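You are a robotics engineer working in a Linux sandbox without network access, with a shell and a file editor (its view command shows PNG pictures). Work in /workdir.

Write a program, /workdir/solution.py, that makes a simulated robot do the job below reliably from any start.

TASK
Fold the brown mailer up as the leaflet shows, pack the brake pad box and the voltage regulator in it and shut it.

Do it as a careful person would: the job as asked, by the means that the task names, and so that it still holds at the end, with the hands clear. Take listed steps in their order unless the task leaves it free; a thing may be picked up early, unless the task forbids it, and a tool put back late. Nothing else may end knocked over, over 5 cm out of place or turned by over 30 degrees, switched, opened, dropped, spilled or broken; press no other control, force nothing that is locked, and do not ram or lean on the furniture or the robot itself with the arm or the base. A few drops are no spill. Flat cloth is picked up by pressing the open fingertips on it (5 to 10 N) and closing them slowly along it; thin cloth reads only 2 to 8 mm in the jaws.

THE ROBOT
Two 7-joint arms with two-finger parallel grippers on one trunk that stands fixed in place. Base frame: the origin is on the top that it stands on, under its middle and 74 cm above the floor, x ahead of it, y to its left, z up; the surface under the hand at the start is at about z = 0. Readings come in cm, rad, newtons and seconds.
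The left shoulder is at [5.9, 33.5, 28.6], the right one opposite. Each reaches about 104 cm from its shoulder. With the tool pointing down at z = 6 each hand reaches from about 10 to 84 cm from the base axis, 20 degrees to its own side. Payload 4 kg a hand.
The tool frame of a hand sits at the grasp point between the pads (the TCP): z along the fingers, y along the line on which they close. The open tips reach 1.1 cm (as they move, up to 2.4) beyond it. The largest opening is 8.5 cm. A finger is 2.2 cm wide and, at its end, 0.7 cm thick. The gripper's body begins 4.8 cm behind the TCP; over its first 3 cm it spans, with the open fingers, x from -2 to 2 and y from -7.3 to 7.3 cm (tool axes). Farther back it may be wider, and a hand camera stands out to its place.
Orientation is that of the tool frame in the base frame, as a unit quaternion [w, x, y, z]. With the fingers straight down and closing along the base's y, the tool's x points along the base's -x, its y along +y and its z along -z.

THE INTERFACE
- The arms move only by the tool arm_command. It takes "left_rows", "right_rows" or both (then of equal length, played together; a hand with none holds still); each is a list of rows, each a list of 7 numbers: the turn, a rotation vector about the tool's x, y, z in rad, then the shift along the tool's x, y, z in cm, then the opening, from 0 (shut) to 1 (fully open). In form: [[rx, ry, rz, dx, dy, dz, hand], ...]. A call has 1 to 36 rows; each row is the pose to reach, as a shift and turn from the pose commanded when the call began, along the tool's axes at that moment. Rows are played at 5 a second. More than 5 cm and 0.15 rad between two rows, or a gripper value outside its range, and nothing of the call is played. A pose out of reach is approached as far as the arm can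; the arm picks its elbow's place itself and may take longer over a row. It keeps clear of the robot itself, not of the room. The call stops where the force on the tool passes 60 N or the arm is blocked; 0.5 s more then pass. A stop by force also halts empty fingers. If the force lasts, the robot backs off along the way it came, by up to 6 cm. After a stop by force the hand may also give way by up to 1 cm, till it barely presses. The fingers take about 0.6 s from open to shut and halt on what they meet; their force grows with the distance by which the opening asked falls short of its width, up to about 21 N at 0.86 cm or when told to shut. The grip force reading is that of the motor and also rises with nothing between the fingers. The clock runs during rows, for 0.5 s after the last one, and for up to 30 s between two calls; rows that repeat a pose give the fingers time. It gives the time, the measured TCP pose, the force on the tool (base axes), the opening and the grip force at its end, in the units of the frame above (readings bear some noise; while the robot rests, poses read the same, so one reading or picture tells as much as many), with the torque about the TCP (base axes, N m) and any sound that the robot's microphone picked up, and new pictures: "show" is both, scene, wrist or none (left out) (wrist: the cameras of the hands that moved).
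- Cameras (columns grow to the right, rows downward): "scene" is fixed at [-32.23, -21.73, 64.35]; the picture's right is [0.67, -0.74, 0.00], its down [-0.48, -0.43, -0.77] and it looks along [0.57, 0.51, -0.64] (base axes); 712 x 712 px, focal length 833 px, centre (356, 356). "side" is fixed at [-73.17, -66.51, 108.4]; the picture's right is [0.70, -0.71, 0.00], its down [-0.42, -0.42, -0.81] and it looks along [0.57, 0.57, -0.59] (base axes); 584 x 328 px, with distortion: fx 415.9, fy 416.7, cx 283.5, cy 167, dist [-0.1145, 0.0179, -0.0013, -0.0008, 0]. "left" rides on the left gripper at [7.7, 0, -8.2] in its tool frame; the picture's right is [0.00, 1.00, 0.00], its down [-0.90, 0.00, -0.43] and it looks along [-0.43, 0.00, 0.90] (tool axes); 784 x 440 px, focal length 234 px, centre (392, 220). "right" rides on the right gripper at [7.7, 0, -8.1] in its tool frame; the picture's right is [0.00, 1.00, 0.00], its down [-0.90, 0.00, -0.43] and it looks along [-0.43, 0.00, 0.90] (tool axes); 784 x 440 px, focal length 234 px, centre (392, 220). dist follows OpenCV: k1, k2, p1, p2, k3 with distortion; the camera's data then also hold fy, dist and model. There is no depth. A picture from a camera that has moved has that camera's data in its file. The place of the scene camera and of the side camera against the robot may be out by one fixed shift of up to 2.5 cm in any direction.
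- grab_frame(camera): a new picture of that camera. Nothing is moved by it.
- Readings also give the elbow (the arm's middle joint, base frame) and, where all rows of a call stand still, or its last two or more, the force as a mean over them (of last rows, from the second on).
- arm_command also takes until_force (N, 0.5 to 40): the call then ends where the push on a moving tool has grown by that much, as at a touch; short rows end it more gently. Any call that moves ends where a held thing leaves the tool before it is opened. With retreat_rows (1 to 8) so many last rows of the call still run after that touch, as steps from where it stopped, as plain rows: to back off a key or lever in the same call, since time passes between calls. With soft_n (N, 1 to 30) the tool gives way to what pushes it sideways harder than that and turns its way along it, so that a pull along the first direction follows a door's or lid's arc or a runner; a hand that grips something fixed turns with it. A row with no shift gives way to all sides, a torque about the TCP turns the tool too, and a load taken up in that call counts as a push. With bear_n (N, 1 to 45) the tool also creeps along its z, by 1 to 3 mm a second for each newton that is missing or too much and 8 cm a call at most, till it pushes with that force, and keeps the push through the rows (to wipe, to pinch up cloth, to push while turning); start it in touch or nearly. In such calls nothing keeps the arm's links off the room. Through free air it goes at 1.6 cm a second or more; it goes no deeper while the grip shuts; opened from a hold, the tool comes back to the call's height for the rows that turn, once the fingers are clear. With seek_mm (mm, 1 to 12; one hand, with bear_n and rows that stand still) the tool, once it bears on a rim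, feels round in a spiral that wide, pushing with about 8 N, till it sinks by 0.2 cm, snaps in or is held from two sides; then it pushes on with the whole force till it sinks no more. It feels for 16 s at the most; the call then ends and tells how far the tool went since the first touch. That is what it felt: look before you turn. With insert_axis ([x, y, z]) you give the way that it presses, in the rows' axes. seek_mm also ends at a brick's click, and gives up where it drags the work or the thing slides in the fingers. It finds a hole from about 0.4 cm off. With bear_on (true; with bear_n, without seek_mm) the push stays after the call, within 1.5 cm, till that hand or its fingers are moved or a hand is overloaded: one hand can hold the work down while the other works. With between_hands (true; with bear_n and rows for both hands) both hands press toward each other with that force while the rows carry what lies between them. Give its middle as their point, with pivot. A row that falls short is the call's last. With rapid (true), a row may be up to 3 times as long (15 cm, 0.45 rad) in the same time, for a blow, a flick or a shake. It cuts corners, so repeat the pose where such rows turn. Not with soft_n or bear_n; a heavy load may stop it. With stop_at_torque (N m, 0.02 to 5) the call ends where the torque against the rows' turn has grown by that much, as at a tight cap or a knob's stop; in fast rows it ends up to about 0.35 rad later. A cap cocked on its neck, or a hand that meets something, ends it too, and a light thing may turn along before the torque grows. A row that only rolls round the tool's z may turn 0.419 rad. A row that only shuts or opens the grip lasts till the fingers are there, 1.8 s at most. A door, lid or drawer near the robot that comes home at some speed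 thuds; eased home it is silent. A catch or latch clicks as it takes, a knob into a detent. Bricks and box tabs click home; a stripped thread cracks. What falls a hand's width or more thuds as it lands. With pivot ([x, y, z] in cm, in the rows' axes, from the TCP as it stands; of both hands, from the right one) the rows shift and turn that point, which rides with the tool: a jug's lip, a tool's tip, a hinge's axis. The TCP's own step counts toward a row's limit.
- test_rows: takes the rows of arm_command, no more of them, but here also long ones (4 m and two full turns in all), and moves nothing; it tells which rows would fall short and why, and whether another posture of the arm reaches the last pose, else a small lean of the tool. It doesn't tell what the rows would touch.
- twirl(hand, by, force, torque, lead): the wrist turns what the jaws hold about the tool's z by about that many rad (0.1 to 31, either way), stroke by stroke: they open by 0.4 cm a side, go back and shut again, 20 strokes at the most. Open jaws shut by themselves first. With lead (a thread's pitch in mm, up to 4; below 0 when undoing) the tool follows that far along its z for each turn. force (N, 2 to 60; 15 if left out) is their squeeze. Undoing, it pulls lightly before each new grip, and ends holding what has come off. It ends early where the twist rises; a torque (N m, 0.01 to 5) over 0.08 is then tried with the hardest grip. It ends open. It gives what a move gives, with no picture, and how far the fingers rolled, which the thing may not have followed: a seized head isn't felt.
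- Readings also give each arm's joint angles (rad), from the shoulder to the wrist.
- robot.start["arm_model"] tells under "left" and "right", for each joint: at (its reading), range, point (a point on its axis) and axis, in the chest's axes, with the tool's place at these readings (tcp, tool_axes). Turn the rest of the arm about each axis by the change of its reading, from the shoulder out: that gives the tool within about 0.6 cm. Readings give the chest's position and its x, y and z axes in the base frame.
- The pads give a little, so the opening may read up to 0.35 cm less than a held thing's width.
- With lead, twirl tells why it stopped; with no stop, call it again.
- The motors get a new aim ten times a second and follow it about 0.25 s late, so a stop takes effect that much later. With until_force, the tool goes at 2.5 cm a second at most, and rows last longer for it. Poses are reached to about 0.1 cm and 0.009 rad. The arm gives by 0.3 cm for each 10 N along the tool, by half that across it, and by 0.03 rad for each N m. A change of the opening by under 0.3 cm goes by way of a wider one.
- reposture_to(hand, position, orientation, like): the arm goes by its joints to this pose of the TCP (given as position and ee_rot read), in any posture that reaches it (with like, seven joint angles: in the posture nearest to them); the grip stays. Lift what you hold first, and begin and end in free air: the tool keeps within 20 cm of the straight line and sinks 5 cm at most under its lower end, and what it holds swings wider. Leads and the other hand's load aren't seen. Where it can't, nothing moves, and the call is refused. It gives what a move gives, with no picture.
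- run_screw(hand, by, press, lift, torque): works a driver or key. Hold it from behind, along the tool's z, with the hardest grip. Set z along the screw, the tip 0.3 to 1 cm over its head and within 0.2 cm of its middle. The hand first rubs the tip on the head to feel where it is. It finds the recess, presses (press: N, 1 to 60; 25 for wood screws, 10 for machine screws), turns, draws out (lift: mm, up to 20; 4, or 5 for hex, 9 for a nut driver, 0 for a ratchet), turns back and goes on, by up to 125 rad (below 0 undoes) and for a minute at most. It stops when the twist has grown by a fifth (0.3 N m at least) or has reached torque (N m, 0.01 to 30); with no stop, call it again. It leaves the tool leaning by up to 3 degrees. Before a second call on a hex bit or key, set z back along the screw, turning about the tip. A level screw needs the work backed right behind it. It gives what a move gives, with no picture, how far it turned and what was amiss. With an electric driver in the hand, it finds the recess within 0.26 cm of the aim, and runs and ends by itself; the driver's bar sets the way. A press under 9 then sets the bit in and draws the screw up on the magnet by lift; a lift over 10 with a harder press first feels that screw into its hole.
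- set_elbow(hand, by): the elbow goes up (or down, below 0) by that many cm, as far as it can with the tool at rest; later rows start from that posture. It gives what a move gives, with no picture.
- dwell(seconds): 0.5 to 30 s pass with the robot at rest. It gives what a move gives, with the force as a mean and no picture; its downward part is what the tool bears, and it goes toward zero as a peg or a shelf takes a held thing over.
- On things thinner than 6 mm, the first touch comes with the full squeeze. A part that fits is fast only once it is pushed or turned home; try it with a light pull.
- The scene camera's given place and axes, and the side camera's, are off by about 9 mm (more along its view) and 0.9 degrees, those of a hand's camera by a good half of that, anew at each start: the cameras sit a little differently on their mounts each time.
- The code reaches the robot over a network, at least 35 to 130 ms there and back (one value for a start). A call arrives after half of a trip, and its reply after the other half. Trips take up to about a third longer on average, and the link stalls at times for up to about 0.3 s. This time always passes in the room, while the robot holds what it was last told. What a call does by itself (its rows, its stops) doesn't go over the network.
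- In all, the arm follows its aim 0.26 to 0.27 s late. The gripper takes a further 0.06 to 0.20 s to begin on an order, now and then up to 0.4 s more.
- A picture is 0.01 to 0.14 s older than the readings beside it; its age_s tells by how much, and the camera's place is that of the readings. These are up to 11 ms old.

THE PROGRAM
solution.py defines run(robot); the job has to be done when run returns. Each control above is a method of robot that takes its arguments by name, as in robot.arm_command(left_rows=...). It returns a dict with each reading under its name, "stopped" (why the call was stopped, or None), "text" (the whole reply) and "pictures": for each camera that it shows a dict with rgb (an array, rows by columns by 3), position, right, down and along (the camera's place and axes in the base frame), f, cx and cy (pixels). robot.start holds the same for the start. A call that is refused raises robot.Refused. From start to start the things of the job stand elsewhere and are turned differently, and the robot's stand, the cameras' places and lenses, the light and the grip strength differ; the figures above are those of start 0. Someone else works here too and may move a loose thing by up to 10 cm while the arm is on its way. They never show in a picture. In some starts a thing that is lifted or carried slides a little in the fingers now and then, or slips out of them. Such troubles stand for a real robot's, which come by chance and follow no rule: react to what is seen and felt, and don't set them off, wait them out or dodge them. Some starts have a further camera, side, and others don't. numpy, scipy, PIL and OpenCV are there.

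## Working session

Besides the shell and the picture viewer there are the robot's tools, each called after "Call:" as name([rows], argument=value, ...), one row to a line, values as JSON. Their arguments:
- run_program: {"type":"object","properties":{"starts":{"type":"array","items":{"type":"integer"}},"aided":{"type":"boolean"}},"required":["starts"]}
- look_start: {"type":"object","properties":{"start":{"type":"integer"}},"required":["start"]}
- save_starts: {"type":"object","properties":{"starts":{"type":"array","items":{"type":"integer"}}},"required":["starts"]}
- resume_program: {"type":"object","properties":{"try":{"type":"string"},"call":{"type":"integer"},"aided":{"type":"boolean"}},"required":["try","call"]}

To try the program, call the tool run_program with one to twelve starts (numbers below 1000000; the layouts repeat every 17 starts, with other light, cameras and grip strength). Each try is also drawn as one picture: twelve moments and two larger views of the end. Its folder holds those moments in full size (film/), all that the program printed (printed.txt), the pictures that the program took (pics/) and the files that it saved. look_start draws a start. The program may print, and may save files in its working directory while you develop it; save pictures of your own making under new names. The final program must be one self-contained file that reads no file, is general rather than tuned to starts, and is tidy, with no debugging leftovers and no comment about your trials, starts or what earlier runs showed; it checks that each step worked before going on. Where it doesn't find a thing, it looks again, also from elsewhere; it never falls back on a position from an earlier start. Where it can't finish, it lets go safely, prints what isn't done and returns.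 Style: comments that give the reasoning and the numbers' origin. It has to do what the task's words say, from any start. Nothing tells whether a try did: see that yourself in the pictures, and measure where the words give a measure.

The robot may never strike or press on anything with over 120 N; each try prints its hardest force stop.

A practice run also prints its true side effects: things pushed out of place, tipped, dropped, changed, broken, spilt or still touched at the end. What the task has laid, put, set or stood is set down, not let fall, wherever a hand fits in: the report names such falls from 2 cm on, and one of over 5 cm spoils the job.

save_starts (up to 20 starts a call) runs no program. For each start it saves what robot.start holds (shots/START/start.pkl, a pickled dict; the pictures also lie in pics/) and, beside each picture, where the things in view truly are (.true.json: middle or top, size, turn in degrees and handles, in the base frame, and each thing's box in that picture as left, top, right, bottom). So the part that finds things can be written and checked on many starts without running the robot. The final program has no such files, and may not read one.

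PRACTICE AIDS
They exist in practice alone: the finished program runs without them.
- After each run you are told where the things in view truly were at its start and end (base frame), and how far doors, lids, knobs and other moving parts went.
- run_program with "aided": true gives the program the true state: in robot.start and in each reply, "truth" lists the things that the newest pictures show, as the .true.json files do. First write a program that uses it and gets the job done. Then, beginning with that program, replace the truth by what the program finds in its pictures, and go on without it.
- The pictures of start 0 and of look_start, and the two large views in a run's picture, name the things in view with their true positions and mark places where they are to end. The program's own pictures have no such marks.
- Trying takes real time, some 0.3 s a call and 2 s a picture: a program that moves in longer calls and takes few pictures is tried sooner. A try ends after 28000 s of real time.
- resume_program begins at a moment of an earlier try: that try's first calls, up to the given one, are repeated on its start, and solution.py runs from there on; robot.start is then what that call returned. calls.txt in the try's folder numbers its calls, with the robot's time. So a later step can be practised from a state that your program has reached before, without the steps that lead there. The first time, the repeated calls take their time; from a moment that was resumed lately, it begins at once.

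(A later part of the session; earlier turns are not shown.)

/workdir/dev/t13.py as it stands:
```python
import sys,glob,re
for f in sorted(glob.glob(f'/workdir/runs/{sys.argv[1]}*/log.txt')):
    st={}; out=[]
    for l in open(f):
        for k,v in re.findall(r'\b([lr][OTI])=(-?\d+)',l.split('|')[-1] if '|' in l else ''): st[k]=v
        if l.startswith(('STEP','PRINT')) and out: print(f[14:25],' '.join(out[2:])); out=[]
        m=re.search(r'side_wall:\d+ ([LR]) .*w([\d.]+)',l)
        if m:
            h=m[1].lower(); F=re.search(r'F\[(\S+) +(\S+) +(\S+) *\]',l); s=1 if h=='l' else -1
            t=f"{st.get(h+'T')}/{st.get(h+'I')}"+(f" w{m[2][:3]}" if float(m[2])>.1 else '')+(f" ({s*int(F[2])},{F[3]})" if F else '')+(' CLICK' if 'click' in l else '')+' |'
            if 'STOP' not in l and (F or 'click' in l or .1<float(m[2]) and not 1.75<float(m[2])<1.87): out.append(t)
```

```bash
cd /workdir/dev; sed -n 381,740p steps.py
```

```text
    # Folding.

    def raise_flap(self, hand, flap, later):
        """Get a finger behind a flat flap. Gives the flap with its place corrected by what the finger felt."""
        def at(*args, **more):
            return self.box(felt.edge(*args, **more))

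        def push():
            return bot.force(hand) @ outward

        def catch_edge(force, press):
            """Feel for the table, then for the edge, and push on that. Gives how far the aim lies past it."""
            start = self.box(flap.edge(0, 0.9))
            bot.move(hand, [start.moved(height * EZ) for height in (1.8, 1.1, 0.6)])
            bot.move(hand, start.moved(-0.5 * EZ), 0.1, until_force=3)
            felt.hinge = flap.hinge + (bot.aim[hand].p - start.p) * EZ
            # Pressed lightly on the table, the tip cannot ride up over the edge.
            bot.move(hand, [at(-press, 0.8), at(-press, -1.2)], 0.15, until_force=5)
            past = (at(0, 0).p - bot.aim[hand].p) @ outward + 0.03 * force
            for _ in range(5):
                bot.move(hand, [at(-press, -past)] * 5, 0.2)
                if push() > force - 1.2:
                    break
                past += GIVE * (force - push())
            error = (bot.pose(hand).p - at(0, 0).p) @ outward
            felt.hinge = felt.hinge + error * flap.out
            return past + error

        def lift_edge(past):
            """A short flap is bent till it stays ajar. A long one is held up while the finger tips under it."""
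            top = [at(height, -past) for height in (1.9, 2.7, 3.4)] if short else [at(1.1, -past, roll=20)]
            bot.move(hand, [at(0.3, -past), at(1.1, -past), *top], 0.4 if short else 0.25, 0.07)
            if push() < 3:
                return False
            if short:
                bot.move(hand, [at(1.5, 0.9), at(0.3, 0.9)], 0.4)
            else:
                bot.move(hand, [at(1.5, -past, 70, roll=20, yaw=0), at(1.7, -past, 50, roll=20, yaw=0)], 0.25, 0.07)
            return True

        bot, felt, short = self.bot, replace(flap), flap.length <= WALL
        self.approach(hand, [flap.hover(), flap.edge(0, 0.9), *later])
        outward = self.box.R @ flap.out
        if flap.length * sin(self.state[flap.name]) > 2:
            bot.move(hand, at(0.4, 0.9), 1.5)
        else:
            variants = ((0, 0.1), (0, 0.15), (2, 0.05), (-1, 0.2), (3, 0), (1, 0.1))
            require(any(lift_edge(catch_edge(flap.push + more, press)) for more, press in variants),
                    f"the edge of the {flap.name} slips off the finger")
        if short:
            bot.move(hand, at(0.05, 0.9, yaw=0))
            bot.move(hand, [at(0.05, -0.5, yaw=0)] * 3 + [at(height, -0.5, depth=1, yaw=0) for height in (2, 3, 3.8)], 0.3)
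        else:
            bot.move(hand, at(2.2, -0.2, 50, depth=0.7, roll=20, yaw=0), 0.25, 0.07)
        return replace(felt, hinge=vec(*felt.hinge[:2], MID))

    def catch_tuck(self, near, later):
        """Bend up the tuck flap of the flat blank, pinch it, and take the blank by it to the place `near`."""
        bot, hold = self.bot, lifting_hold(20, self.dodge)
        self.hold("right", self.lay_out(), 25, later["right"])
        flap = self.raise_flap("left", TUCK_FLAP, [self.box.local(pose) for pose in later["left"]])
        grip = tuck_from_above(flap, 0, 0, 70)
        # The outer finger pushes the flap upright and slides down its back, and then the inner one closes.
        bot.move("left", self.box([flap.touch(*a) for a in (
            (42, 4.9, 78), (48, 4.9, 70), (56, 4.8, 64), (72, 4.5, 64), (80, 2.75, 64))]), 0.6)
        bot.move("left", self.box([flap.touch(80, 2.75, 64, gap=3), flap.touch(74, 2.75, 68, gap=1)] + [grip] * 4), 0.35)
        require(bot.pose("left").gap > 0.4 * CARD, "the tuck flap did not come up")
        bot.lift("right", 2)
        bot.move("right", [bot.aim["right"].lifted(4), near(hold).moved(2 * EZ)])
        bot.move("left", [self.box.towards(near, t)(grip) for t in np.linspace(0, 1, 12)], 1.0, 0.06, holding=True)
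        self.expect(near, {"tuck": 70})
        self.look()
        self.holds = {"right": hold}
        self.bear("right", self.box(hold), 25)

    def catch_tuck_again(self, near, later):
        """The same after the flap has slipped out of the fingers and has sprung half back."""
        def grip():
            back, lid, tuck = np.cumsum([self.state[name] for name in HALF_BENT])
            slope = np.clip(tuck, 70, 95)
            pinched = tuck_from_above(TUCK_FLAP, back, lid, slope)
            return pinched.moved(3 * (way(tuck) - way(slope)), 5.4), pinched

        if self.box.distance(near) > 3:
            self.drag_to(near, lifting_hold(20, self.dodge))
        self.hold("right", lifting_hold(20, self.dodge), 25, later["right"])
        self.approach("left", [grip()[0].back(6), *grip(), *map(self.box.local, later["left"])], HALF_BENT)
        around, pinched = self.box(grip())
        self.bot.move("left", [around.back(5), around], 0.8)
        self.pinch("left", pinched)

    def back_wall(self):
        """The left hand raises lid and back wall as one plate; the right one holds the floor, then creases the wall."""
        def plate(back, slope, lid=None, pull=0.0):
            return tuck_from_above(TUCK_FLAP, back, lid or back, slope, pull + slid)

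        bot, near, far, slid = self.bot, self.places["lifting"], self.places["doubling"], 0
        hold, press = (partial(pose, dodge=self.dodge) for pose in (lifting_hold, presser))
        # The left hand leans away from the right one, as far as its own shoulder lets it.
        lean = 104 - 10 * self.dodge
        rest = self.state["back wall"] * (self.state["back wall"] > 5)
        if rest > 75:
            self.expect(self.box, BACK_STANDING)
            return
        later = {"left": near([plate(rest, 70), plate(70, 72)]) + far([plate(110, 94), plate(172, lean, 110)]),
                 "right": [near(hold(20)), far(hold(33))]}
        (self.catch_tuck_again if rest or self.state["tuck"] > 20 else self.catch_tuck)(near, later)
        # A light pull keeps the plate straight, so that the crease at the floor yields and not the lid's.
        angles = np.maximum(rest, (0, 0, 0, 3, 6, *range(10, 75, 5)))
        bot.move("left", self.box([plate(a, max(66, a), pull=np.interp(a, (30, 60), (0.5, 0.1))) for a in angles]
                                  + [plate(74, 100)]), 1, holding=True)

        # With the lid up the blank is short enough to go out from the robot. The right hand hovers over its floor.
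        bot.lift("right", 0.9)
        bot.move("right", self.box(hold(20)).moved(0.15 * EZ))
        places = [(t, self.box.towards(far, t)) for t in np.linspace(0, 1, 20)]
        bot.move_both({"left": [place(plate(74 + 4 * t, 100 + 5 * t).moved(2.5 * t * EX)) for t, place in places],
                       "right": [place(hold(20 + 13 * t)).moved(0.2 * EZ) for t, place in places]}, holding=True)
        self.expect(far, {"back wall": 70, "lid": 6, "tuck": 30})
        self.bear("right", far(hold(33)), 20)
        self.look({"back wall": (45, 85)})
        box = self.box
        # The crease's spring leaves the blank 1.6 cm behind. Any more tells that the flap has slid in the fingers.
        slid = 0.65 * np.clip(-far.local(box.o)[0] - 1.6, 0, 2)
        bot.move("left", box([plate(a, min(slope, lean)) for a, slope in ((80, 102), (90, 100), (100, 97), (112, 95))]),
                 1, holding=True)
        # A pull tells that the crease hangs in the air, and the floor would swing away as soon as it is let go.
        while bot.force("left")[2] < -2.5 and slid > -1.5:
            slid -= 0.2
            bot.move("left", [box(plate(112, min(95, lean)))] * 4)

        # Past upright the lid itself holds the floor down. The right hand goes round it to behind the wall.
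        bot.lift("right", 2)
        self.holds = {}
        here = box.local(bot.aim["right"])
        bot.move("right", box([here.moved(-20 * EY, OPEN), Pose(here.p + vec(4, -24, 8), hold(0).R, 0)]))
        beside, above = box([press(128).moved(vec(1, -22, 5)), press(128).moved(vec(1, 0, 3))])
        bot.travel("right", [beside, *box([press(128), press(175)])])
        bot.move("left", box([plate(122, min(99, lean)), plate(132, lean)]), 1, holding=True)
        bot.move("right", [above, box(press(122))], 2)
        for pushed, back, lid in ((132, 131, 131), (148, 142, 127), (164, 152, 119), (180, 160, 112), (184, 162, 111)):
            bot.move_both({"left": [box(plate(back, lean, lid))], "right": [box(press(pushed))]}, 0.3)
        bot.move_both({"left": box([plate(back, lean, lid) for back, lid in ((150, 117), (140, 120), (132, 116))]),
                       "right": box([press(angle) for angle in (158, 140, 120)])})
        bot.move("right", [above, beside], 2)
        bot.move("left", box([plate(120, min(96, lean), 103), plate(100, 82, 83), plate(83, 74, 68)]), 1)
        self.let_go("left", 3.5)
        bot.park("right")
        self.expect(box, BACK_STANDING)
        self.look({"back wall": (30, 100), "lid": (-25, 45)})
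        require(self.state["back wall"] > 68, "the back wall does not stand")

    def front_wall(self):
        bot, goal = self.bot, self.places["front"]
        if self.state["front wall"] > 70:
            return
        if self.box.distance(goal) > 2.5:
            self.drag_to(goal, FLOOR_HOLD["right"][0])
        self.hold("left", *FLOOR_HOLD["left"])
        flap = self.raise_flap("right", FRONT_FLAP, front_sweep(FRONT_FLAP))
        path = self.box(front_sweep(flap))
        bot.move("right", path[:8] + path[7:8] * 3, 0.7)
        require(bot.force("right") @ self.box.R @ flap.out > 1, "the front wall has slipped off the finger")
        bot.move("right", path[8:] + path[-1:] * 4, 0.35)
        bot.move("right", path[:2:-1], 1.5)
        bot.shift("right", 8 * EZ)
        self.expect(self.box, FRONT_STANDING)
        self.look({"front wall": (0, 110)})
        bot.park("right")
        require(self.state["front wall"] > 70, "the front wall does not stand")

    def double_over(self, hand, name, sweep, squeeze, leave):
        bot = self.bot
        bot.move(hand, self.box(sweep), 0.8)
        bot.move(hand, self.box(squeeze), 0.35)
        layers = bot.pose(hand).gap / CARD
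        bot.move(hand, self.box(leave), 0.4)
        require(layers > 1.5, f"the {name} did not fold")
        self.state[name] = 90

    def ear(self, hand, end):
        name = f"{hand} {end} ear"
        self.slide_to(self.places[hand + " ears"])
        self.hold(OTHER[hand], *FLOOR_HOLD[OTHER[hand]])
        paths = ear_paths(SIDE[hand], 1 if end == "back" else -1, min(self.state[name], -10))
        self.approach(hand, [paths[0][0].moved(4 * EZ)] + sum(paths, []))
        self.double_over(hand, name, *paths)
        self.bot.park(hand)

    def side_wall(self, hand):
        """Stand the side flap up, wrap it over the ears, and press its tab into the floor's slot."""
        bot, side = self.bot, SIDE[hand]
        self.slide_to(self.places[hand + " wall"])
        self.hold(OTHER[hand], *(FLOOR_HOLD["right"] if hand == "left" else INNER_HOLD))
        clicks = self.clicks_before.setdefault(hand, bot.clicks)
        creases = [f"{hand} {part}" for part in SIDE_CREASES]
        if self.state[creases[1]] + self.state[creases[2]] > 50:
            roll = [astride(side, *a) for a in ROLL_AGAIN]
            self.approach(hand, [roll[0].moved(5 * EZ)] + roll)
        else:
            roll = [astride(side, *a) for a in ROLL[1:2] * 2 + ROLL[1:]]
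            flap = self.raise_flap(hand, SIDE_FLAPS[hand], rising_path(SIDE_FLAPS[hand]) + roll)
            bot.move(hand, self.box(rising_path(flap)), 0.8, 0.1)
        bot.move(hand, self.box(roll), 0.4)
        squeeze, top = (self.box(astride(side, (8.3, z), (9, z), shut=True)) for z in (1.2, WALL + CARD))
        bot.move(hand, [squeeze.moved(gap=gap) for gap in np.linspace(2.2, 1.8, 5)], 0.3)
        # The creases' spring drops the tab into its slot, but not while a pad's friction holds it up. The slot has
        # 1 mm of play, so the inner finger nudges the wall on by half of that at a time and backs off in between.
        nudges = [y - back for y in np.arange(0.1, 1, 0.05) for back in 3 * [0] + 3 * [0.45]]
        bot.move(hand, [squeeze.moved(self.box.R @ (side * y * EY), 1.8) for y in nudges])
        for gaps in (np.linspace(1.8, 0.45, 24), np.linspace(0.45, 0, 18)):
            bot.move(hand, [squeeze.moved(gap=gap) for gap in gaps], 0.3)
            # Outer wall, ear and inner wall make three layers.
            layers = bot.pose(hand).gap / CARD
            if layers < 4:
                break
        loose = squeeze.moved(gap=min(OPEN, layers * CARD + 0.9))
        bot.move(hand, [loose, loose, loose, loose.moved(7 * EZ)], 1)
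        require(layers > 2, f"the {hand} side wall did not roll over")
        self.state.update(zip(creases, SIDE_SPRUNG))
        require(layers < 4, f"the {hand} side wall has jammed")
        bot.move(hand, [top.moved(1.6 * EZ)] * 3, 0.5)
        bot.move(hand, top.moved(-0.7 * EZ), 0.15, until_force=8)
        bot.move(hand, [bot.aim[hand]] * 8, bear_n=20)
        bot.lift(hand, 2)
        bot.park(hand)
        require(bot.clicks > clicks, f"the {hand} side wall's tab did not click home")
        self.state.update({**dict.fromkeys(creases, 90), "front wall": 85, "back wall": 84})

    def take_tuck(self, hand):
        """Pinch the tuck flap from the side, as it stands, and hold the lid nearly upright."""
        def grip():
            back, lid, tuck = (self.state[name] for name in ranges)
            return tuck_from_side(SIDE[hand], back + lid, tuck, back, 5.5)

        ranges = {"back wall": (80, 95), **{name: self.state[name] + vec(-20, 20) for name in ("lid", "tuck")}}
        self.approach(hand, [grip().back(8), grip()] + lid_work(SIDE[hand]), ranges)
        self.bot.move(hand, self.box(grip().back(6)))
        self.pinch(hand, self.box(grip()))
        self.bot.move(hand, self.box(tuck_from_side(SIDE[hand])), 1)
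        self.state.update({"back wall": 88, "lid": -8, "tuck": 0})

    def wings(self):
        """One hand holds the lid while the other doubles its wing over. The left one ends up holding it."""
        bot = self.bot
        # A lid that hangs forward is too near the right shoulder, so then the left hand takes it first.
        hands = ["right", "left"] if self.state["lid"] < 10 else ["left", "right", "left"]
        self.take_tuck(hands[0])
        self.approach(hands[1], lid_work(SIDE[hands[1]]))
        for hand in hands[1:]:
            self.double_over(hand, f"{hand} wing", *wing_paths(SIDE[hand]))
            grip = tuck_from_side(SIDE[hand], gap=3)
            bot.move(hand, self.box([grip.back(6.5), grip]), 1.5)
            self.pinch(hand, self.box(grip))
            loose = bot.aim[OTHER[hand]].moved(gap=3)
            bot.move(OTHER[hand], [loose, loose, loose, loose.back(8)], 1.5)
        self.double_over("right", "right wing", *wing_paths(-1))
        bot.park("right")

    def close_lid(self):
        """The left hand bends the tuck flap square and hands the lid over to the right one, which drives it home."""
        bot = self.bot
        bot.move("left", self.box([tuck_from_side(1, 80 + 42 * t, 90 * t, 90) for t in np.linspace(0, 1, 12)]), 1)
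        self.state.update({"back wall": 90, "lid": 32, "tuck": 90})
        self.approach("right", [FORK_WIDE.back(5), FORK_WIDE] + CLOSING)
        require(bot.pose("left").gap > 0.4 * CARD, "the tuck flap has slipped out of the fingers")
        box = self.box
        bot.move("right", box(FORK_WIDE), 0.7)
        bot.move("right", [box(fork(122, 5.5, 38, 7.1))] * 3, 1)
        loose = bot.aim["left"].moved(0.3 * box.R @ way(122), 0.8)
        bot.move("left", [loose] * 4, 1)
        bot.move("left", loose.back(8), 1)
        bot.move("left", box(PROP[:2]), 1.5)
        bot.move("left", box(PROP[2]), 0.3)
        # Each pose is repeated, as the fingers lag behind the arm.
        bot.move("right", [box(pose) for pose in CLOSING for _ in range(5)], 1)
        bot.move("right", [box(CLOSING[-1])] * 8, bear_n=10)
        bot.lift("right", 8)
        bot.move("left", box(PROP[1::-1]), 1.5)
        for hand in HANDS:
            bot.park(hand)
        self.state.update({"lid": 90, "front wall": 87})
        self.look({"lid": (20, 95)}, self.overview())

    def feel_lid(self):
        """Pictures don't tell the last few degrees, so a fingertip feels how far the lid stands up, and presses it."""
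        bot = self.bot
        self.approach("right", [LID_TOP.moved(6 * EZ), LID_TOP])
        bot.move("right", self.box(LID_TOP.moved(-EZ)), 0.2, until_force=2)
        height = bot.pose("right").p[2] - LID_TOP.p[2]
        bot.move("right", [bot.aim["right"]] * 8, bear_n=10)
        bot.lift("right", 4)
        bot.park("right")
        return height

    def shut(self):
        if self.state["lid"] < SHUT:
            self.slide_to(self.places["shutting"] if self.state["lid"] < 10 else self.box)
            self.wings()
            self.close_lid()
        require(self.state["lid"] >= SHUT, "the lid has sprung open")
        require(self.feel_lid() < 0.6, "the lid does not lie flat")

    # The order of work.

    def steps(self):
        """(what it is, how it is done, the creases that are in doubt if it fails), in the leaflet's order."""
        steps = [("look at the table", self.survey, None)]
        steps += [(f"set the {item.name} aside", partial(self.set_aside, item), {}) for item in self.items]
        steps += [("fold up the back wall", self.back_wall, HALF_BENT),
                  ("fold up the front wall", self.front_wall, {"front wall": (0, 100)})]
        steps += [(f"fold in the {hand} {end} ear", partial(self.ear, hand, end), {f"{hand} {end} ear": (-50, 100)})
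                  for hand in ("right", "left") for end in ("front", "back")]
        steps += [(f"roll over the {hand} side wall", partial(self.side_wall, hand),
                   {f"{hand} {part}": (0, 100) for part in SIDE_CREASES}) for hand in HANDS]
        steps += [(f"pack the {item.name}", partial(self.pack, item), {}) for item in self.items]
        return steps + [("shut the lid", self.shut, {"lid": (-35, 95), "tuck": (-30, 95)})]

    def withdraw(self):
        """Let go safely: a held item is put back, and each hand backs out along its fingers, the holding one last."""
        bot = self.bot
        for hand in sorted(HANDS, key=lambda hand: hand in self.holds):
            with suppress(Trouble, bot.io.Refused):
                gap = bot.pose(hand).gap
                if hand in self.loads and gap > 1:
                    self.set_down(hand, self.loads[hand])
            with suppress(Trouble, bot.io.Refused):
                if bot.aim[hand].p[2] < CRUISE - 0.5:
                    self.let_go(hand, min(OPEN, gap + 1.5) if gap > 0.4 * CARD else 0, 7)
            with suppress(Trouble, bot.io.Refused):
                bot.park(hand)
        self.holds, self.loads = {}, {}

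    def attempt(self, name, step, doubts):
        """Do a step. If it fails, let go, see how things stand, and do it again from there."""
        for again in range(TRIES):
            try:
                if again and doubts is not None:
                    self.look(doubts, self.overview())
                step()
                return True
            except (Trouble, self.bot.io.Refused) as trouble:
                print(f"Trying to {name}: {trouble}")
                self.withdraw()
        return False


def run(robot):
    job = Job(robot)
    steps = job.steps()
    while steps and job.attempt(*steps[0]):
        steps.pop(0)
    print("Not done: " + "; ".join(step[0] for step in steps) if steps else "The mailer is folded, packed and shut.")
```

```bash
cd /workdir/dev; grep -h SURVEY ../runs/060_start{2,19,53}/log.txt | cut -c1-700; python3 t13.py 060 | tail -30; ./L s19 195:256 | cut -c1-230
```

```text
  SURVEY 0.92 (16.3 53.7 5) [0.09, -0.12, 0.11] stands (43.8 42.1 -1) (33.2 -22.4 0) places (20.0 36.5 50) (32.3 34.5 5) (35.3 31.5 5) (34.3 34.5 -10) (31.3 34.5 0) (33.3 34.5 -10) (30.5 27.0 -10) 1 (30.5 28.5 278)>(32.3 3.5 0)r (29.6 72.9 155)>(39.6 70.9 155)l
  SURVEY 0.91 (16.3 53.8 5) [0.06, 0.01, -0.16] stands (43.8 43.3 -1) (33.0 -20.8 0) places (21.0 40.5 55) (33.3 35.5 0) (36.3 29.5 0) (33.3 32.5 -10) (35.3 30.5 10) (33.3 31.5 -10) (29.5 28.0 -15) (27.5 36.0 -15) 1 (30.1 31.1 279)>(30.3 3.5 30)r (29.8 73.1 155)>(39.8 71.1 155)l
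  SURVEY 0.86 (16.3 53.8 5) [0.09, 0.0, -0.08] stands (43.9 43.5 -1) (33.2 -21.0 0) places (20.0 36.5 50) (32.3 35.5 5) (36.3 29.5 5) (33.3 32.5 -10) (31.3 32.5 0) (30.5 27.0 -10) (30.5 29.0 -10) 1 (30.4 28.8 278)>(31.3 4.5 5)r (29.5 72.9 155)>(39.5 70.9 155)l
060_start19 95/70 w2.4 (-10,8) | 72/102 w1.8 (-6,-0) | 70/108 w1.7 | 70/110 w0.9 (5,-0) | 48/72 (-2,18) |
060_start19 77/105 w0.9 (3,-0) | 82/97 CLICK | 93/86 (0,18) |
060_start33 88/78 w2.2 (-6,12) | 78/91 w1.9 (0,9) | 78/101 w1.8 CLICK | 82/97 w0.9 (3,0) | 95/84 (0,18) |
060_start33 82/85 w2.0 (-5,7) | 81/99 w0.9 CLICK | 94/85 (3,17) |
060_start38 88/77 w2.2 (-9,10) | 70/105 w1.8 (-6,-1) | 70/109 w1.8 (-5,-0) | 75/106 w0.9 (5,-0) | 83/96 CLICK | 95/84 (-1,18) |
060_start38 83/84 w2.0 (-4,5) | 70/106 w1.8 (-4,-2) | 70/110 w1.7 (-4,-2) | 76/104 w0.9 (2,1) | 84/95 CLICK | 94/85 (3,17) |
060_start42 71/103 w1.9 (-5,-1) | 71/109 w1.9 (-5,-1) | 77/105 w0.9 (3,-0) | 82/97 CLICK | 95/85 (0,18) |
060_start42 70/110 w1.7 (-3,-2) | 78/102 w1.8 (-6,-2) | 78/102 w1.7 (-3,-0) | 78/102 w1.0 | 78/102 w1.9 | 82/97 CLICK | 92/87 (3,17) |
060_start43 86/80 w2.2 (-6,12) | 78/91 w1.9 (-1,7) | 82/97 w1.8 CLICK | 82/97 w0.9 (4,0) | 95/85 (0,18) |
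060_start43 82/86 w2.0 (-4,5) | 78/92 w1.8 (-1,6) | 70/108 w1.7 (-4,-1) | 70/108 w1.7 | 70/108 w0.9 (3,1) | 84/95 (1,2) CLICK | 94/86 (3,17) |
060_start44 93/70 w2.4 (-10,12) | 80/88 w1.9 (-3,10) | 70/106 w1.8 (-6,-0) | 72/109 w0.9 (5,0) | 83/96 CLICK | 95/85 (-1,18) |
060_start44 84/82 w2.1 (-5,6) | 80/89 w1.9 (0,6) | 70/109 w1.8 (-4,-2) | 75/104 w0.9 | 84/96 CLICK | 94/86 (2,17) |
060_start45 86/79 w2.2 (-8,11) | 71/103 w1.9 (-6,2) | 71/109 w0.9 (5,-0) | 82/97 CLICK | 95/84 (-1,17) |
060_start45 91/73 w2.3 (-6,5) | 80/89 w1.9 (-2,6) | 70/107 w1.8 (-5,-1) | 70/109 w0.9 (2,1) | 84/95 CLICK | 94/85 (4,17) |
060_start46 83/85 w2.0 (-3,13) | 70/108 w1.8 (-4,-0) | 74/106 w0.9 (5,0) | 87/93 CLICK | 94/86 (1,18) |
060_start46 82/86 w2.0 (-5,4) | 78/91 w1.8 (-2,5) | 70/108 w1.8 (-4,-2) | 72/108 w1.7 | 74/106 w0.8 | 83/96 CLICK | 93/86 (2,17) |
060_start47 87/78 w2.2 (-7,11) | 79/91 w1.9 (-2,6) | 79/101 w1.8 (-3,-1) CLICK | 82/98 w0.9 (3,0) | 94/85 (0,19) |
060_start47 85/82 w2.1 (-5,5) | 80/89 w1.9 (-2,7) | 70/109 w1.8 (-3,-1) | 77/105 w0.9 | 84/95 CLICK | 94/85 (4,17) |
060_start48 85/81 w2.1 (-5,7) | 73/100 w1.8 (-6,-0) | 70/108 w1.8 (-4,2) | 70/110 w0.9 (5,-0) | 86/94 CLICK | 95/86 (0,18) |
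060_start48 78/91 w1.9 (0,6) | 70/107 w1.9 (-4,-1) | 74/106 w0.9 | 83/96 CLICK | 94/85 (2,17) |
== 060_start19
 195 catch_edge:1467 R [23.3 29.5 2.4] err[-0.8 -0.02 0.03] F[-10 -3 4] w0.00
 196 catch_edge:1467 R [23.4 29.5 2.4] err[-0.84 -0.05 0.03] F[-10 -3 5] w0.00
 197 lift_edge:1478 R [24.1 29.4 4.9] err[-0.85 -0.11 -0.35] F[-11 -3 0] w0.00 | box 36.1 32.1 3 F=22
 198 lift_edge:1482 R [22.4 29.5 2.8] w0.00 | F=6
 199 raise_flap:1497 R [22.6 29.6 2.5] w0.00
 200 raise_flap:1498 R [24.2 29.7 4.5] err[-0.7 -0.06 -0.2 ] F[-7 -1 -1] w0.00 | F=26
 201 front_wall:1608 R [30.8 29.9 7.1] F[-3 1 1] w0.00 | F=108
 202 front_wall:1610 R [33.8 30 3.8] err[-0.27 0.11 1.86] F[-11 -12 29] w0.00 | F=161 lFe=-77 rFe=-77
 203 front_wall:1611 R [27.4 29.7 7.1] w0.00 | F=87 lFe=-39 rFe=-39
 204 front_wall:1612 R [27.4 29.8 7.8] err[0.06 0.04 -7.4 ] w0.00 right hand out of reach, approached as far as the arm can: row 1 (row 1: the arm would meet the other arm; short by 3.3 cm and 0.0 rad)
PRINT Trying to fold up the front wall: the right arm does not reach its pose
 205 let_go:1409 R [27.4 29.8 7.8] err[0.77 0.02 -6.97] w0.00 right hand out of reach, approached as far as the arm can: row 4 (row 4: the arm would meet the other arm; short by 1.4 cm and 0.0 rad)
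 206 park:320 R [27.4 29.8 7.8] err[-5.56 21.8 -24.23] rot0.32 w0.00 right hand out of reach, approached as far as the arm can: row 1 (row 1: the arm would meet the other arm; short by 3.3 cm and 0.0 rad)
 207 let_go:1409 L [37.8 39.7 6.7] err[-0.03 -0.05 -1.56] w8.47 | box 36.0 32.1 3
 220 LOOK q[0.71] 36.0 32.2 2 F=85 ERR -0.00 0.07 -0.17 lFe+38 rFe+38
STEP 220 fold in the right front ear 509.7 972
 223 travel:360 R [31.1 27.5 10.8] w4.51 | box 36.0 32.1 2
 226 LOOK q[0.65, 0.65] 36.0 32.1 2 ERR -0.02 0.02 -0.23 lFe+38 rFe+40 rBe-10
 228 pinch:1404 R [31 27.4 5.9] w0.28 | box 35.9 32.1 2 F=90
 229 slide_to:1441 R [27.5 28.9 5.9] w0.28 | box 33.3 32.4 -10
 230 let_go:1409 R [27.4 29 8.9] w4.00 | F=87
 234 LOOK q[0.79] 33.3 32.4 -10 ERR -0.05 -0.02 1.37 lFe+36 rFe+39
 239 LOOK q[0.79] 33.3 32.5 -10 ERR -0.02 0.09 -0.27 lFe+39 rFe+39
 241 bear:1377 L [36.9 39.5 1.8] w8.47
 242 bear:1379 L [36.9 39.5 1.3] err[0.02 0.01 -0.41] F[-6 -1 34] w8.50
 248 LOOK q[0.71] 33.3 32.5 -10 ERR 0.01 0.12 -0.27 lFe+36 rFe+38
 250 double_over:1620 R [24.2 21.4 7.3] err[-5.48 -0.91 3.16] rot1.24 F[2 -2 0] w0.01 STOP in row 20 (right hand): the force on the tool passed its limit at 62 N (the readin stops so far: 1, the hardest at 62 N | rFe=-1
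PRINT Trying to fold in the right front ear: stopped in row 20 (right hand): the force on the tool passed its limit at 62 N (the readings are from after the stop); the commanded pose is now the measured one
 251 let_go:1409 R [22.6 21.4 14.2] w0.01 stops so far: 1, the hardest at 62 N | rFe=-11
 252 park:320 R [33.3 8 31.9] err[0.31 0 -0.14] w0.01 stops so far: 1, the hardest at 62 N
 253 let_go:1409 L [36.9 39.6 8.3] w8.49 stops so far: 1, the hardest at 62 N
 254 park:320 L [34 65.8 31.8] err[0.05 -0.17 -0.21] w8.49 stops so far: 1, the hardest at 62 N
 255 park:320 R [33 8 32] w8.50 stops so far: 1, the hardest at 62 N
```

```bash
cd /workdir/dev; cat dbg.py | cut -c1-220; cat x2.py; ls ../runs/060_start19 | head -30; ls ../runs/060_start19/film
```

```text
# ---------------------------------------------------------------- development hooks (not part of the final file)
import builtins, inspect, pickle, time as _time
_LOG=open('log.txt','w')
def log(*a): builtins.print(*a,file=_LOG,flush=True)
def print(*a): log('PRINT',*a); builtins.print(*a)
SHORT={'front wall':'F','back wall':'B','lid':'L','tuck flap':'T','left front ear':'lFe','right front ear':'rFe','left back ear':'lBe','right back ear':'rBe','left outer wall':'lO','left wall top':'lT','left inner wall':
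PIV={'front wall':(-5.14,0),'back wall':(5.16,0),'left outer wall':(0.02,8.82),'right outer wall':(0.02,-8.82)}
def true_state(r):
    T={t['name']:t for t in r.get('truth',[])}
    ang={v:T['brown mailer '+k]['now'] for k,v in SHORT.items() if 'brown mailer '+k in T}
    m=T.get('brown mailer')
    if not m: return None,ang,T
    c=np.array(m['centre'][:2]); z=np.exp(1j*np.radians(m['yaw']+90))*30
    for k,q in PIV.items():
        if 'brown mailer '+k in T:
            d=np.array(T['brown mailer '+k]['pivot'][:2])-c; z+=complex(*d)*complex(*q).conjugate()
    return np.array([c[0],c[1],np.degrees(np.angle(z))]),ang,T
_last={}
def truth_text(r):
    p,ang,T=true_state(r)
    if p is None: return ''
    s=f"box {p[0]:.1f} {p[1]:.1f} {p[2]:.0f}"+(f" tilt {T['brown mailer']['tilt']}" if T['brown mailer']['tilt'] else '')
    if s==_last.get('box'): s=''
    else: _last['box']=s
    for k,v in ang.items():
        if abs(v-_last.get(k,0))>=2: s+=f' {k}={v:.0f}'; _last[k]=v
    for k in ('brake pad box','voltage regulator','mailer leaflet'):
        if k in T:
            c=np.array(T[k]['centre'])
            if np.linalg.norm(c-_last.setdefault(k,c))>.45: s+=f" {k[:5]} {c} {T[k]['yaw']}"; _last[k]=c
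    return s
def where():
    f=inspect.currentframe(); st=[]
    while f:
        if f.f_code.co_filename==where.__code__.co_filename and f.f_code.co_name not in('where','move','move_both','shift','_play','play','<lambda>','<listcomp>','_ways'): st.append(f'{f.f_code.co_name}:{f.f_lineno}')
        f=f.f_back
    return st
def _play(self,paths,_f=Robot.play,**o):
    k=_f(self,paths,**o); n=self.now; s=f"{CALLS[0]} {where()[0]}"
    for h,p in paths.items():
        got=self.pose(h); e=got.p-p[-1].p; F=self.force(h); r=np.linalg.norm(rotvec(p[-1].R.T@got.R))
        s+=f" {h[0].upper()} {got.p.round(1)}"+(f" err{e.round(2)}" if np.linalg.norm(e)>.2 else '')+(f" rot{r:.2f}" if r>.025 else '')+(f" F{F.round()}" if np.linalg.norm(F)>2.2 else '')+f" w{got.gap:.2f}"
    extra=[l for l in n['text'].split('\n') if not l.startswith(('left_','right_','time','chest','left joints allow','right joints allow','stopped'))]
    st=(n['stopped'] or '')
    log(' ',re.sub(r'\.(?=[ \]])|(?<=[ \[]) +','',s),'touch' if 'as was asked' in st else 'STOP '+st[8:90] if st else '',' '.join(extra)[:260],'|',truth_text(n))
    return k
Robot.play=_play
def _ways(self,hand,poses,_f=Robot.ways):
    w=_f(self,hand,poses)
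    if w[0][0]<.1 and where()[0].startswith('travel'): log('ROOM',hand,where()[1],round(w[0][0],2))
    return w
Robot.ways=_ways
SAVED=[]; CALLS=[0]; OVERRIDE=False; FROM=None; UPTO=None; TRUTH={}
class Counted:
    def __init__(s,r): s.r=r; s.start=r.start; s.Refused=r.Refused
    def __getattr__(s,k):
        def f(**o):
            out=getattr(s.r,k)(**o); CALLS[0]+=1
            TRUTH.update({t['name']:t for t in out.get('truth',[])})
            if k=='reposture_to' and out['stopped']: log('REPOSTURE',out['stopped'][:150])
            return out
        return f
def truth(): return true_state({'truth':list(TRUTH.values())})
def _vinit(self,picture,camera,balls,_f=View.__init__):
    _f(self,picture,camera,balls); p=dict(picture); p['rgb']=cv2.imencode('.png',np.asarray(p['rgb'],np.uint8))[1]
    SAVED.append(dict(picture=p,cam=dict(vars(camera)),balls=balls))
View.__init__=_vinit
def true_dict():
    p,ang,T=truth()
    if p is None: return None
    return dict({k.replace(' flap','').replace('lid wing','wing'):ang.get(v,np.nan) for k,v in SHORT.items()},x=p[0],y=p[1],yaw=p[2])
ABBR={k.replace(' flap','').replace('lid wing','wing'):v for k,v in SHORT.items()}
def dump(kind,**more):
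    pickle.dump(dict(more,views=SAVED[:],truth=true_dict(),things=dict(TRUTH),where=where()),open(f'{kind}{CALLS[0]:04d}.pkl','wb')); SAVED.clear()
QUAL=[0]
SEEN=[]
def fit_outline(*a,_f=fit_outline):
    out=_f(*a); QUAL.append(round(float(out[1]),2)); SEEN.append(out); return out
def _look(self,ranges=(),views=None,_f=Job.look):
    before=dict(self.state); QUAL.clear(); SEEN.clear(); SAVED[:]=SAVED[-len(views):] if views else []; t0=_time.time()
    try: _f(self,ranges,views)
    finally: dump('look',state=before,ranges=dict(ranges))
    t=true_dict(); seen=max(SEEN,key=lambda a:a[1])[0]
    s=f"  {CALLS[0]} LOOK q{QUAL} {seen['x']:.1f} {seen['y']:.1f} {seen['yaw']:.0f} "+' '.join(f'{ABBR[k]}={seen[k]:.0f}' for k in ranges)
    if t:
        s+=' ERR '+' '.join(f"{seen[k]-t[k]:.2f}" for k in ('x','y','yaw'))+' '+' '.join(f'{ABBR[k]}{seen[k]-t[k]:+.0f}' for k in CREASES if abs(seen[k]-t[k])>(3 if k in ranges else 9))
    log(s)
Job.look=_look
def _spot(self,item,*a,_f=Job.spot_item):
    SAVED.clear(); before=vars(item.place)
    try: out=_f(self,item,*a)
    finally: dump('item',name=item.name,before=before)
    t=TRUTH.get(item.name); P=item.place
    log(f"  {CALLS[0]} ITEM {P.x:.1f} {P.y:.1f} {P.yaw}",f"ERR {P.local(t['centre'])[:2].round(2)} {(P.yaw-t['yaw']+90)%180-90}" if t else ''); return out
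Job.spot_item=_spot
STANDS=[]
def _sinit(self,views,stands,*a,_f=Site.__init__): STANDS[:]=stands; _f(self,views,stands,*a)
Site.__init__=_sinit
def _survey(self,_f=Job.survey):
    try: _f(self)
    finally: dump('survey')
    t=true_dict(); f=lambda P:f'({P.x:.1f} {P.y:.1f} {P.yaw:.0f})'
    log('  SURVEY',QUAL[-1],f(self.box),[round(float(self.state[k]-t[k]),2) for k in ('x','y','yaw')] if t else '','stands',*map(f,STANDS),'places',*dict.fromkeys(map(f,self.places.values())),self.dodge,*[f(i.place)+'>'+
Job.survey=_survey
def plain(a):
    if isinstance(a,(Pose,Place,Camera,Site,Arm)): return (type(a).__name__,plain(dict(vars(a))))
    if isinstance(a,Item): return ('Item',plain(dict(vars(a),matcher=a.matcher.__name__)))
    if isinstance(a,dict): return {k:plain(v) for k,v in a.items()}
    return [plain(v) for v in a] if isinstance(a,list) else a
def rich(a):
    if isinstance(a,tuple) and len(a)==2 and isinstance(a[0],str) and a[0] in('Pose','Place','Camera','Item','Site','Arm'):
        o=object.__new__(globals()[a[0]]); vars(o).update(rich(a[1]))
        if a[0]=='Item': o.matcher=globals()[o.matcher]
        return o
    if isinstance(a,dict): return {k:rich(v) for k,v in a.items()}
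    return [rich(v) for v in a] if isinstance(a,list) else a
def _steps(self,_f=Job.steps):
    out=_f(self)
    if FROM:
        import base64
        d=rich(pickle.loads(__import__('zlib').decompress(base64.b64decode(FROM)))); out=out[[s[0] for s in out].index(d.pop('step')):]; self.bot.aim=d.pop('aim'); CALLS[0]=d.pop('calls'); vars(self).update(d)
    return out
def _attempt(self,name,*a,_f=Job.attempt):
    pickle.dump(plain(dict({k:v for k,v in vars(self).items() if k!='bot'},aim=self.bot.aim,step=name,calls=CALLS[0])),open(f'step{CALLS[0]:04d}.pkl','wb'))
    log('STEP',CALLS[0],name,self.bot.now['time'],round(_time.time()-_T0))
    return False if UPTO and UPTO in name else _f(self,name,*a)
Job.attempt=_attempt
def _seat(self,item,*a,_f=Job.seat):
    SAVED.clear(); out=_f(self,item,*a); P=self.bot.pose(item.hand); dump('seat',name=item.name,hand=vars(P)); t=TRUTH.get(item.name)
    log(f'  {CALLS[0]} SEAT {out:.2f}',f"true {-(t['centre']-P.p)@P.R[:,0]:.2f}" if t else ''); return out
Job.seat=_seat
Job.steps=_steps; _T0=_time.time()
def run(robot,_f=run):
    import traceback
    try: _f(Counted(robot))
    except Exception: log(traceback.format_exc()); raise
    finally:
        t=true_dict(); log('END',CALLS[0],round(_time.time()-_T0),' '.join(f'{ABBR.get(k,k)}={v:.0f}' for k,v in (t or {}).items()))
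TRIES=3
calls.txt
film
film.png
item0029.pkl
item0033.pkl
item0047.pkl
log.txt
look0060.pkl
look0069.pkl
look0075.pkl
look0084.pkl
look0120.pkl
look0133.pkl
look0156.pkl
look0162.pkl
look0172.pkl
look0178.pkl
look0187.pkl
look0220.pkl
look0226.pkl
look0234.pkl
look0239.pkl
look0248.pkl
look0266.pkl
look0271.pkl
look0280.pkl
look0291.pkl
look0305.pkl
look0313.pkl
look0319.pkl
00_0s.png
01_90s.png
02_232s.png
03_415s.png
04_587s.png
05_697s.png
06_902s.png
07_1104s.png
08_1210s.png
09_1295s.png
10_1463s.png
11_1593s.png
```

```bash
cd /workdir/dev; ./L s19 256:345 | cut -c1-200; ls ../runs/060_start19/ | tail -40 | tr '\n' ' '
```

```text
== 060_start19
 257 travel:360 R [28.1 15.5 20.1] w8.50 stops so far: 1, the hardest at 62 N
 258 views_from:1125 R [28.1 15.5 20.1] w8.50 stops so far: 1, the hardest at 62 N
 260 park:320 R [33 8 32.1] w8.50 stops so far: 1, the hardest at 62 N
 262 travel:360 L [36 49.4 20 ] w8.49 stops so far: 1, the hardest at 62 N
 263 views_from:1125 L [36 49.4 20 ] w8.49 stops so far: 1, the hardest at 62 N
 265 park:320 L [34.2 65.9 32.1] w8.49 stops so far: 1, the hardest at 62 N
 266 LOOK q[0.82] 33.3 32.4 -10 rFe=-12 ERR -0.01 -0.02 -0.17 lFe+37
 268 travel:360 L [36.8 39.3 9.4] w8.49 stops so far: 1, the hardest at 62 N
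 271 LOOK q[0.84] 33.3 32.5 -10 ERR 0.03 0.09 -0.14 lFe+42
 272 approach:1370 L [36.9 39.4 9.4] w8.49 stops so far: 1, the hardest at 62 N
 273 bear:1377 L [36.9 39.4 1.9] w8.49 stops so far: 1, the hardest at 62 N
 274 bear:1379 L [36.9 39.5 1.3] err[0.04 -0.01 -0.43] F[-5 -1 34] w8.50 stops so far: 1, the hardest at 62 N
 275 park:320 R [33 8 32.1] w0.02 stops so far: 1, the hardest at 62 N
 277 travel:360 R [22.8 23.2 14.2] w0.02 stops so far: 1, the hardest at 62 N
 280 LOOK q[0.74] 33.3 32.4 -10 ERR 0.03 -0.01 0.07 lFe+36
 281 approach:1370 R [22.8 23 14.1] w0.02 stops so far: 1, the hardest at 62 N
 282 double_over:1620 R [29.8 22.1 4.2] w0.02 stops so far: 1, the hardest at 62 N | box 33.4 32.4 -10 rFe=81
 283 double_over:1621 R [27.3 26.8 5.3] w0.76 stops so far: 1, the hardest at 62 N | rFe=172
 284 double_over:1623 R [27.3 20 10 ] w2.99 stops so far: 1, the hardest at 62 N | rFe=102
 285 park:320 R [32.9 8.1 32 ] w2.99 stops so far: 1, the hardest at 62 N
STEP 285 fold in the right back ear 648.9 1199
 286 park:320 R [32.9 8 32 ] w0.00 stops so far: 1, the hardest at 62 N
 288 travel:360 R [39.9 14.4 9 ] w0.00 stops so far: 1, the hardest at 62 N
 291 LOOK q[0.72] 33.3 32.6 -10 ERR -0.09 0.19 -0.50 lFe+37 rFe-12
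 292 approach:1370 R [39.9 14.6 9.1] w0.00 stops so far: 1, the hardest at 62 N
 293 double_over:1620 R [33.4 19.8 3 ] w0.00 stops so far: 1, the hardest at 62 N | rBe=73
 294 double_over:1621 R [37.1 24.1 3.6] err[0.35 -0.16 0.09] F[5 -3 0] w0.87 stops so far: 1, the hardest at 62 N | box 33.4 32.5 -10 B=86 L=-29 rBe=172
 295 double_over:1623 R [33.9 14.3 5.9] w2.95 stops so far: 1, the hardest at 62 N | box 33.3 32.5 -11 B=80 rBe=102
 296 double_over:1623 R [33.8 14 6.1] w2.95 stops so far: 1, the hardest at 62 N
 297 park:320 R [33 7.9 32 ] w2.95 stops so far: 1, the hardest at 62 N | L=-16
STEP 297 fold in the left front ear 692.6 1297
 298 lift:300 L [36.9 39.4 1.7] err[-0.05 -0.06 -1.58] w8.49 stops so far: 1, the hardest at 62 N
 299 park:320 L [34.1 65.9 32.3] err[0.08 -0.12 0.33] w8.49 stops so far: 1, the hardest at 62 N | T=4
 300 park:320 R [33 8 32] w4.55 stops so far: 1, the hardest at 62 N
 302 travel:360 R [27.4 29 11 ] w4.55 stops so far: 1, the hardest at 62 N
 305 LOOK q[0.8] 33.3 32.5 -11 ERR -0.04 0.04 -0.37 lFe+38 rFe-12 rBe-10
 306 approach:1370 R [27.3 29.1 11 ] w4.55 stops so far: 1, the hardest at 62 N
 307 pinch:1404 R [27.4 29 5.9] w0.28 stops so far: 1, the hardest at 62 N | box 33.3 32.4 -11 F=90
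 308 slide_to:1441 R [31 25 5.9] w0.28 stops so far: 1, the hardest at 62 N | box 35.3 30.3 10
 309 let_go:1409 R [31 25.1 8.9] w4.00 stops so far: 1, the hardest at 62 N | F=88
 310 park:320 R [33 8 31.9] w4.00 stops so far: 1, the hardest at 62 N
 313 LOOK q[0.88] 35.2 30.4 10 ERR -0.06 0.12 2.75 lFe+39 rFe-12 rBe-11
 314 park:320 R [33 8 32] w8.50 stops so far: 1, the hardest at 62 N
 316 travel:360 R [38 23.3 9.5] w8.50 stops so far: 1, the hardest at 62 N
 319 LOOK q[0.78] 35.1 30.4 9 ERR -0.18 0.15 2.41 lFe+39 rFe-12 rBe-13
 320 approach:1370 R [37.8 23.4 9.4] w8.50 stops so far: 1, the hardest at 62 N
 321 bear:1377 R [37.8 23.2 1.8] w8.50 stops so far: 1, the hardest at 62 N
 322 bear:1379 R [37.9 23.5 1.3] err[0.08 0.19 -0.43] F[-5 -8 25] w8.50 stops so far: 1, the hardest at 62 N | box 35.4 30.4 10
 323 park:320 L [34.1 66 31.9] w0.00 stops so far: 1, the hardest at 62 N
 325 travel:360 L [24.3 45.4 9 ] w0.00 stops so far: 1, the hardest at 62 N
 328 LOOK q[0.87] 35.2 30.5 9 ERR -0.19 0.15 -0.52 lFe+40 rFe-12 rBe-9
 329 approach:1370 L [24.4 45.6 9 ] w0.00 stops so far: 1, the hardest at 62 N | box 35.4 30.5 10
 330 double_over:1620 L [30.9 42.6 3.1] w0.00 stops so far: 1, the hardest at 62 N | F=84
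 331 double_over:1621 L [29 38.1 3.4] err[-0.13 0.8 -0.13] F[-5 13 -1] w2.95 stops so far: 1, the hardest at 62 N | box 35.8 30.1 10 tilt 1 F=93 lFe=-131
 332 double_over:1623 L [28.6 47.6 5.8] w3.01 stops so far: 1, the hardest at 62 N | box 36.1 30.1 9 F=83 lFe=-88
 333 double_over:1623 L [28.5 48 6 ] w3.01 stops so far: 1, the hardest at 62 N
 334 park:320 L [34 66.1 32.1] w3.01 stops so far: 1, the hardest at 62 N
STEP 334 fold in the left back ear 816.4 1464
 335 park:320 L [34.1 66 32.1] w0.00 stops so far: 1, the hardest at 62 N
 337 travel:360 L [42 48.5 9.1] w0.00 stops so far: 1, the hardest at 62 N
 340 LOOK q[0.79] 35.9 30.2 9 ERR -0.19 0.13 -0.46 lFe+178 rFe-11
 341 approach:1370 L [43 48.1 9 ] w0.00 stops so far: 1, the hardest at 62 N
 342 double_over:1620 L [36.3 43.1 3.1] w0.00 stops so far: 1, the hardest at 62 N | B=86 lBe=66
 343 double_over:1621 L [39.7 38.5 3.6] F[2 2 -0] w0.75 stops so far: 1, the hardest at 62 N | box 36.0 30.1 10 L=-20 lBe=172
 344 double_over:1623 L [36.9 48.6 5.9] w2.98 stops so far: 1, the hardest at 62 N | box 35.8 30.2 11 lBe=93
 345 double_over:1623 L [37 48.9 6 ] w2.98 stops so far: 1, the hardest at 62 N
look0239.pkl look0248.pkl look0266.pkl look0271.pkl look0280.pkl look0291.pkl look0305.pkl look0313.pkl look0319.pkl look0328.pkl look0340.pkl look0352.pkl look0393.pkl look0398.pkl look0407.pkl look0431.pkl look0439.pkl look0444.pkl look0453.pkl look0525.pkl look0531.pkl look0540.pkl look0612.pkl look0618.pkl look0627.pkl pics printed.txt solution.py step0000.pkl step0023.pkl step0041.pkl step0055.pkl step0156.pkl step0220.pkl step0285.pkl step0297.pkl step0334.pkl step0346.pkl step0421.pkl survey0023.pkl 
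```

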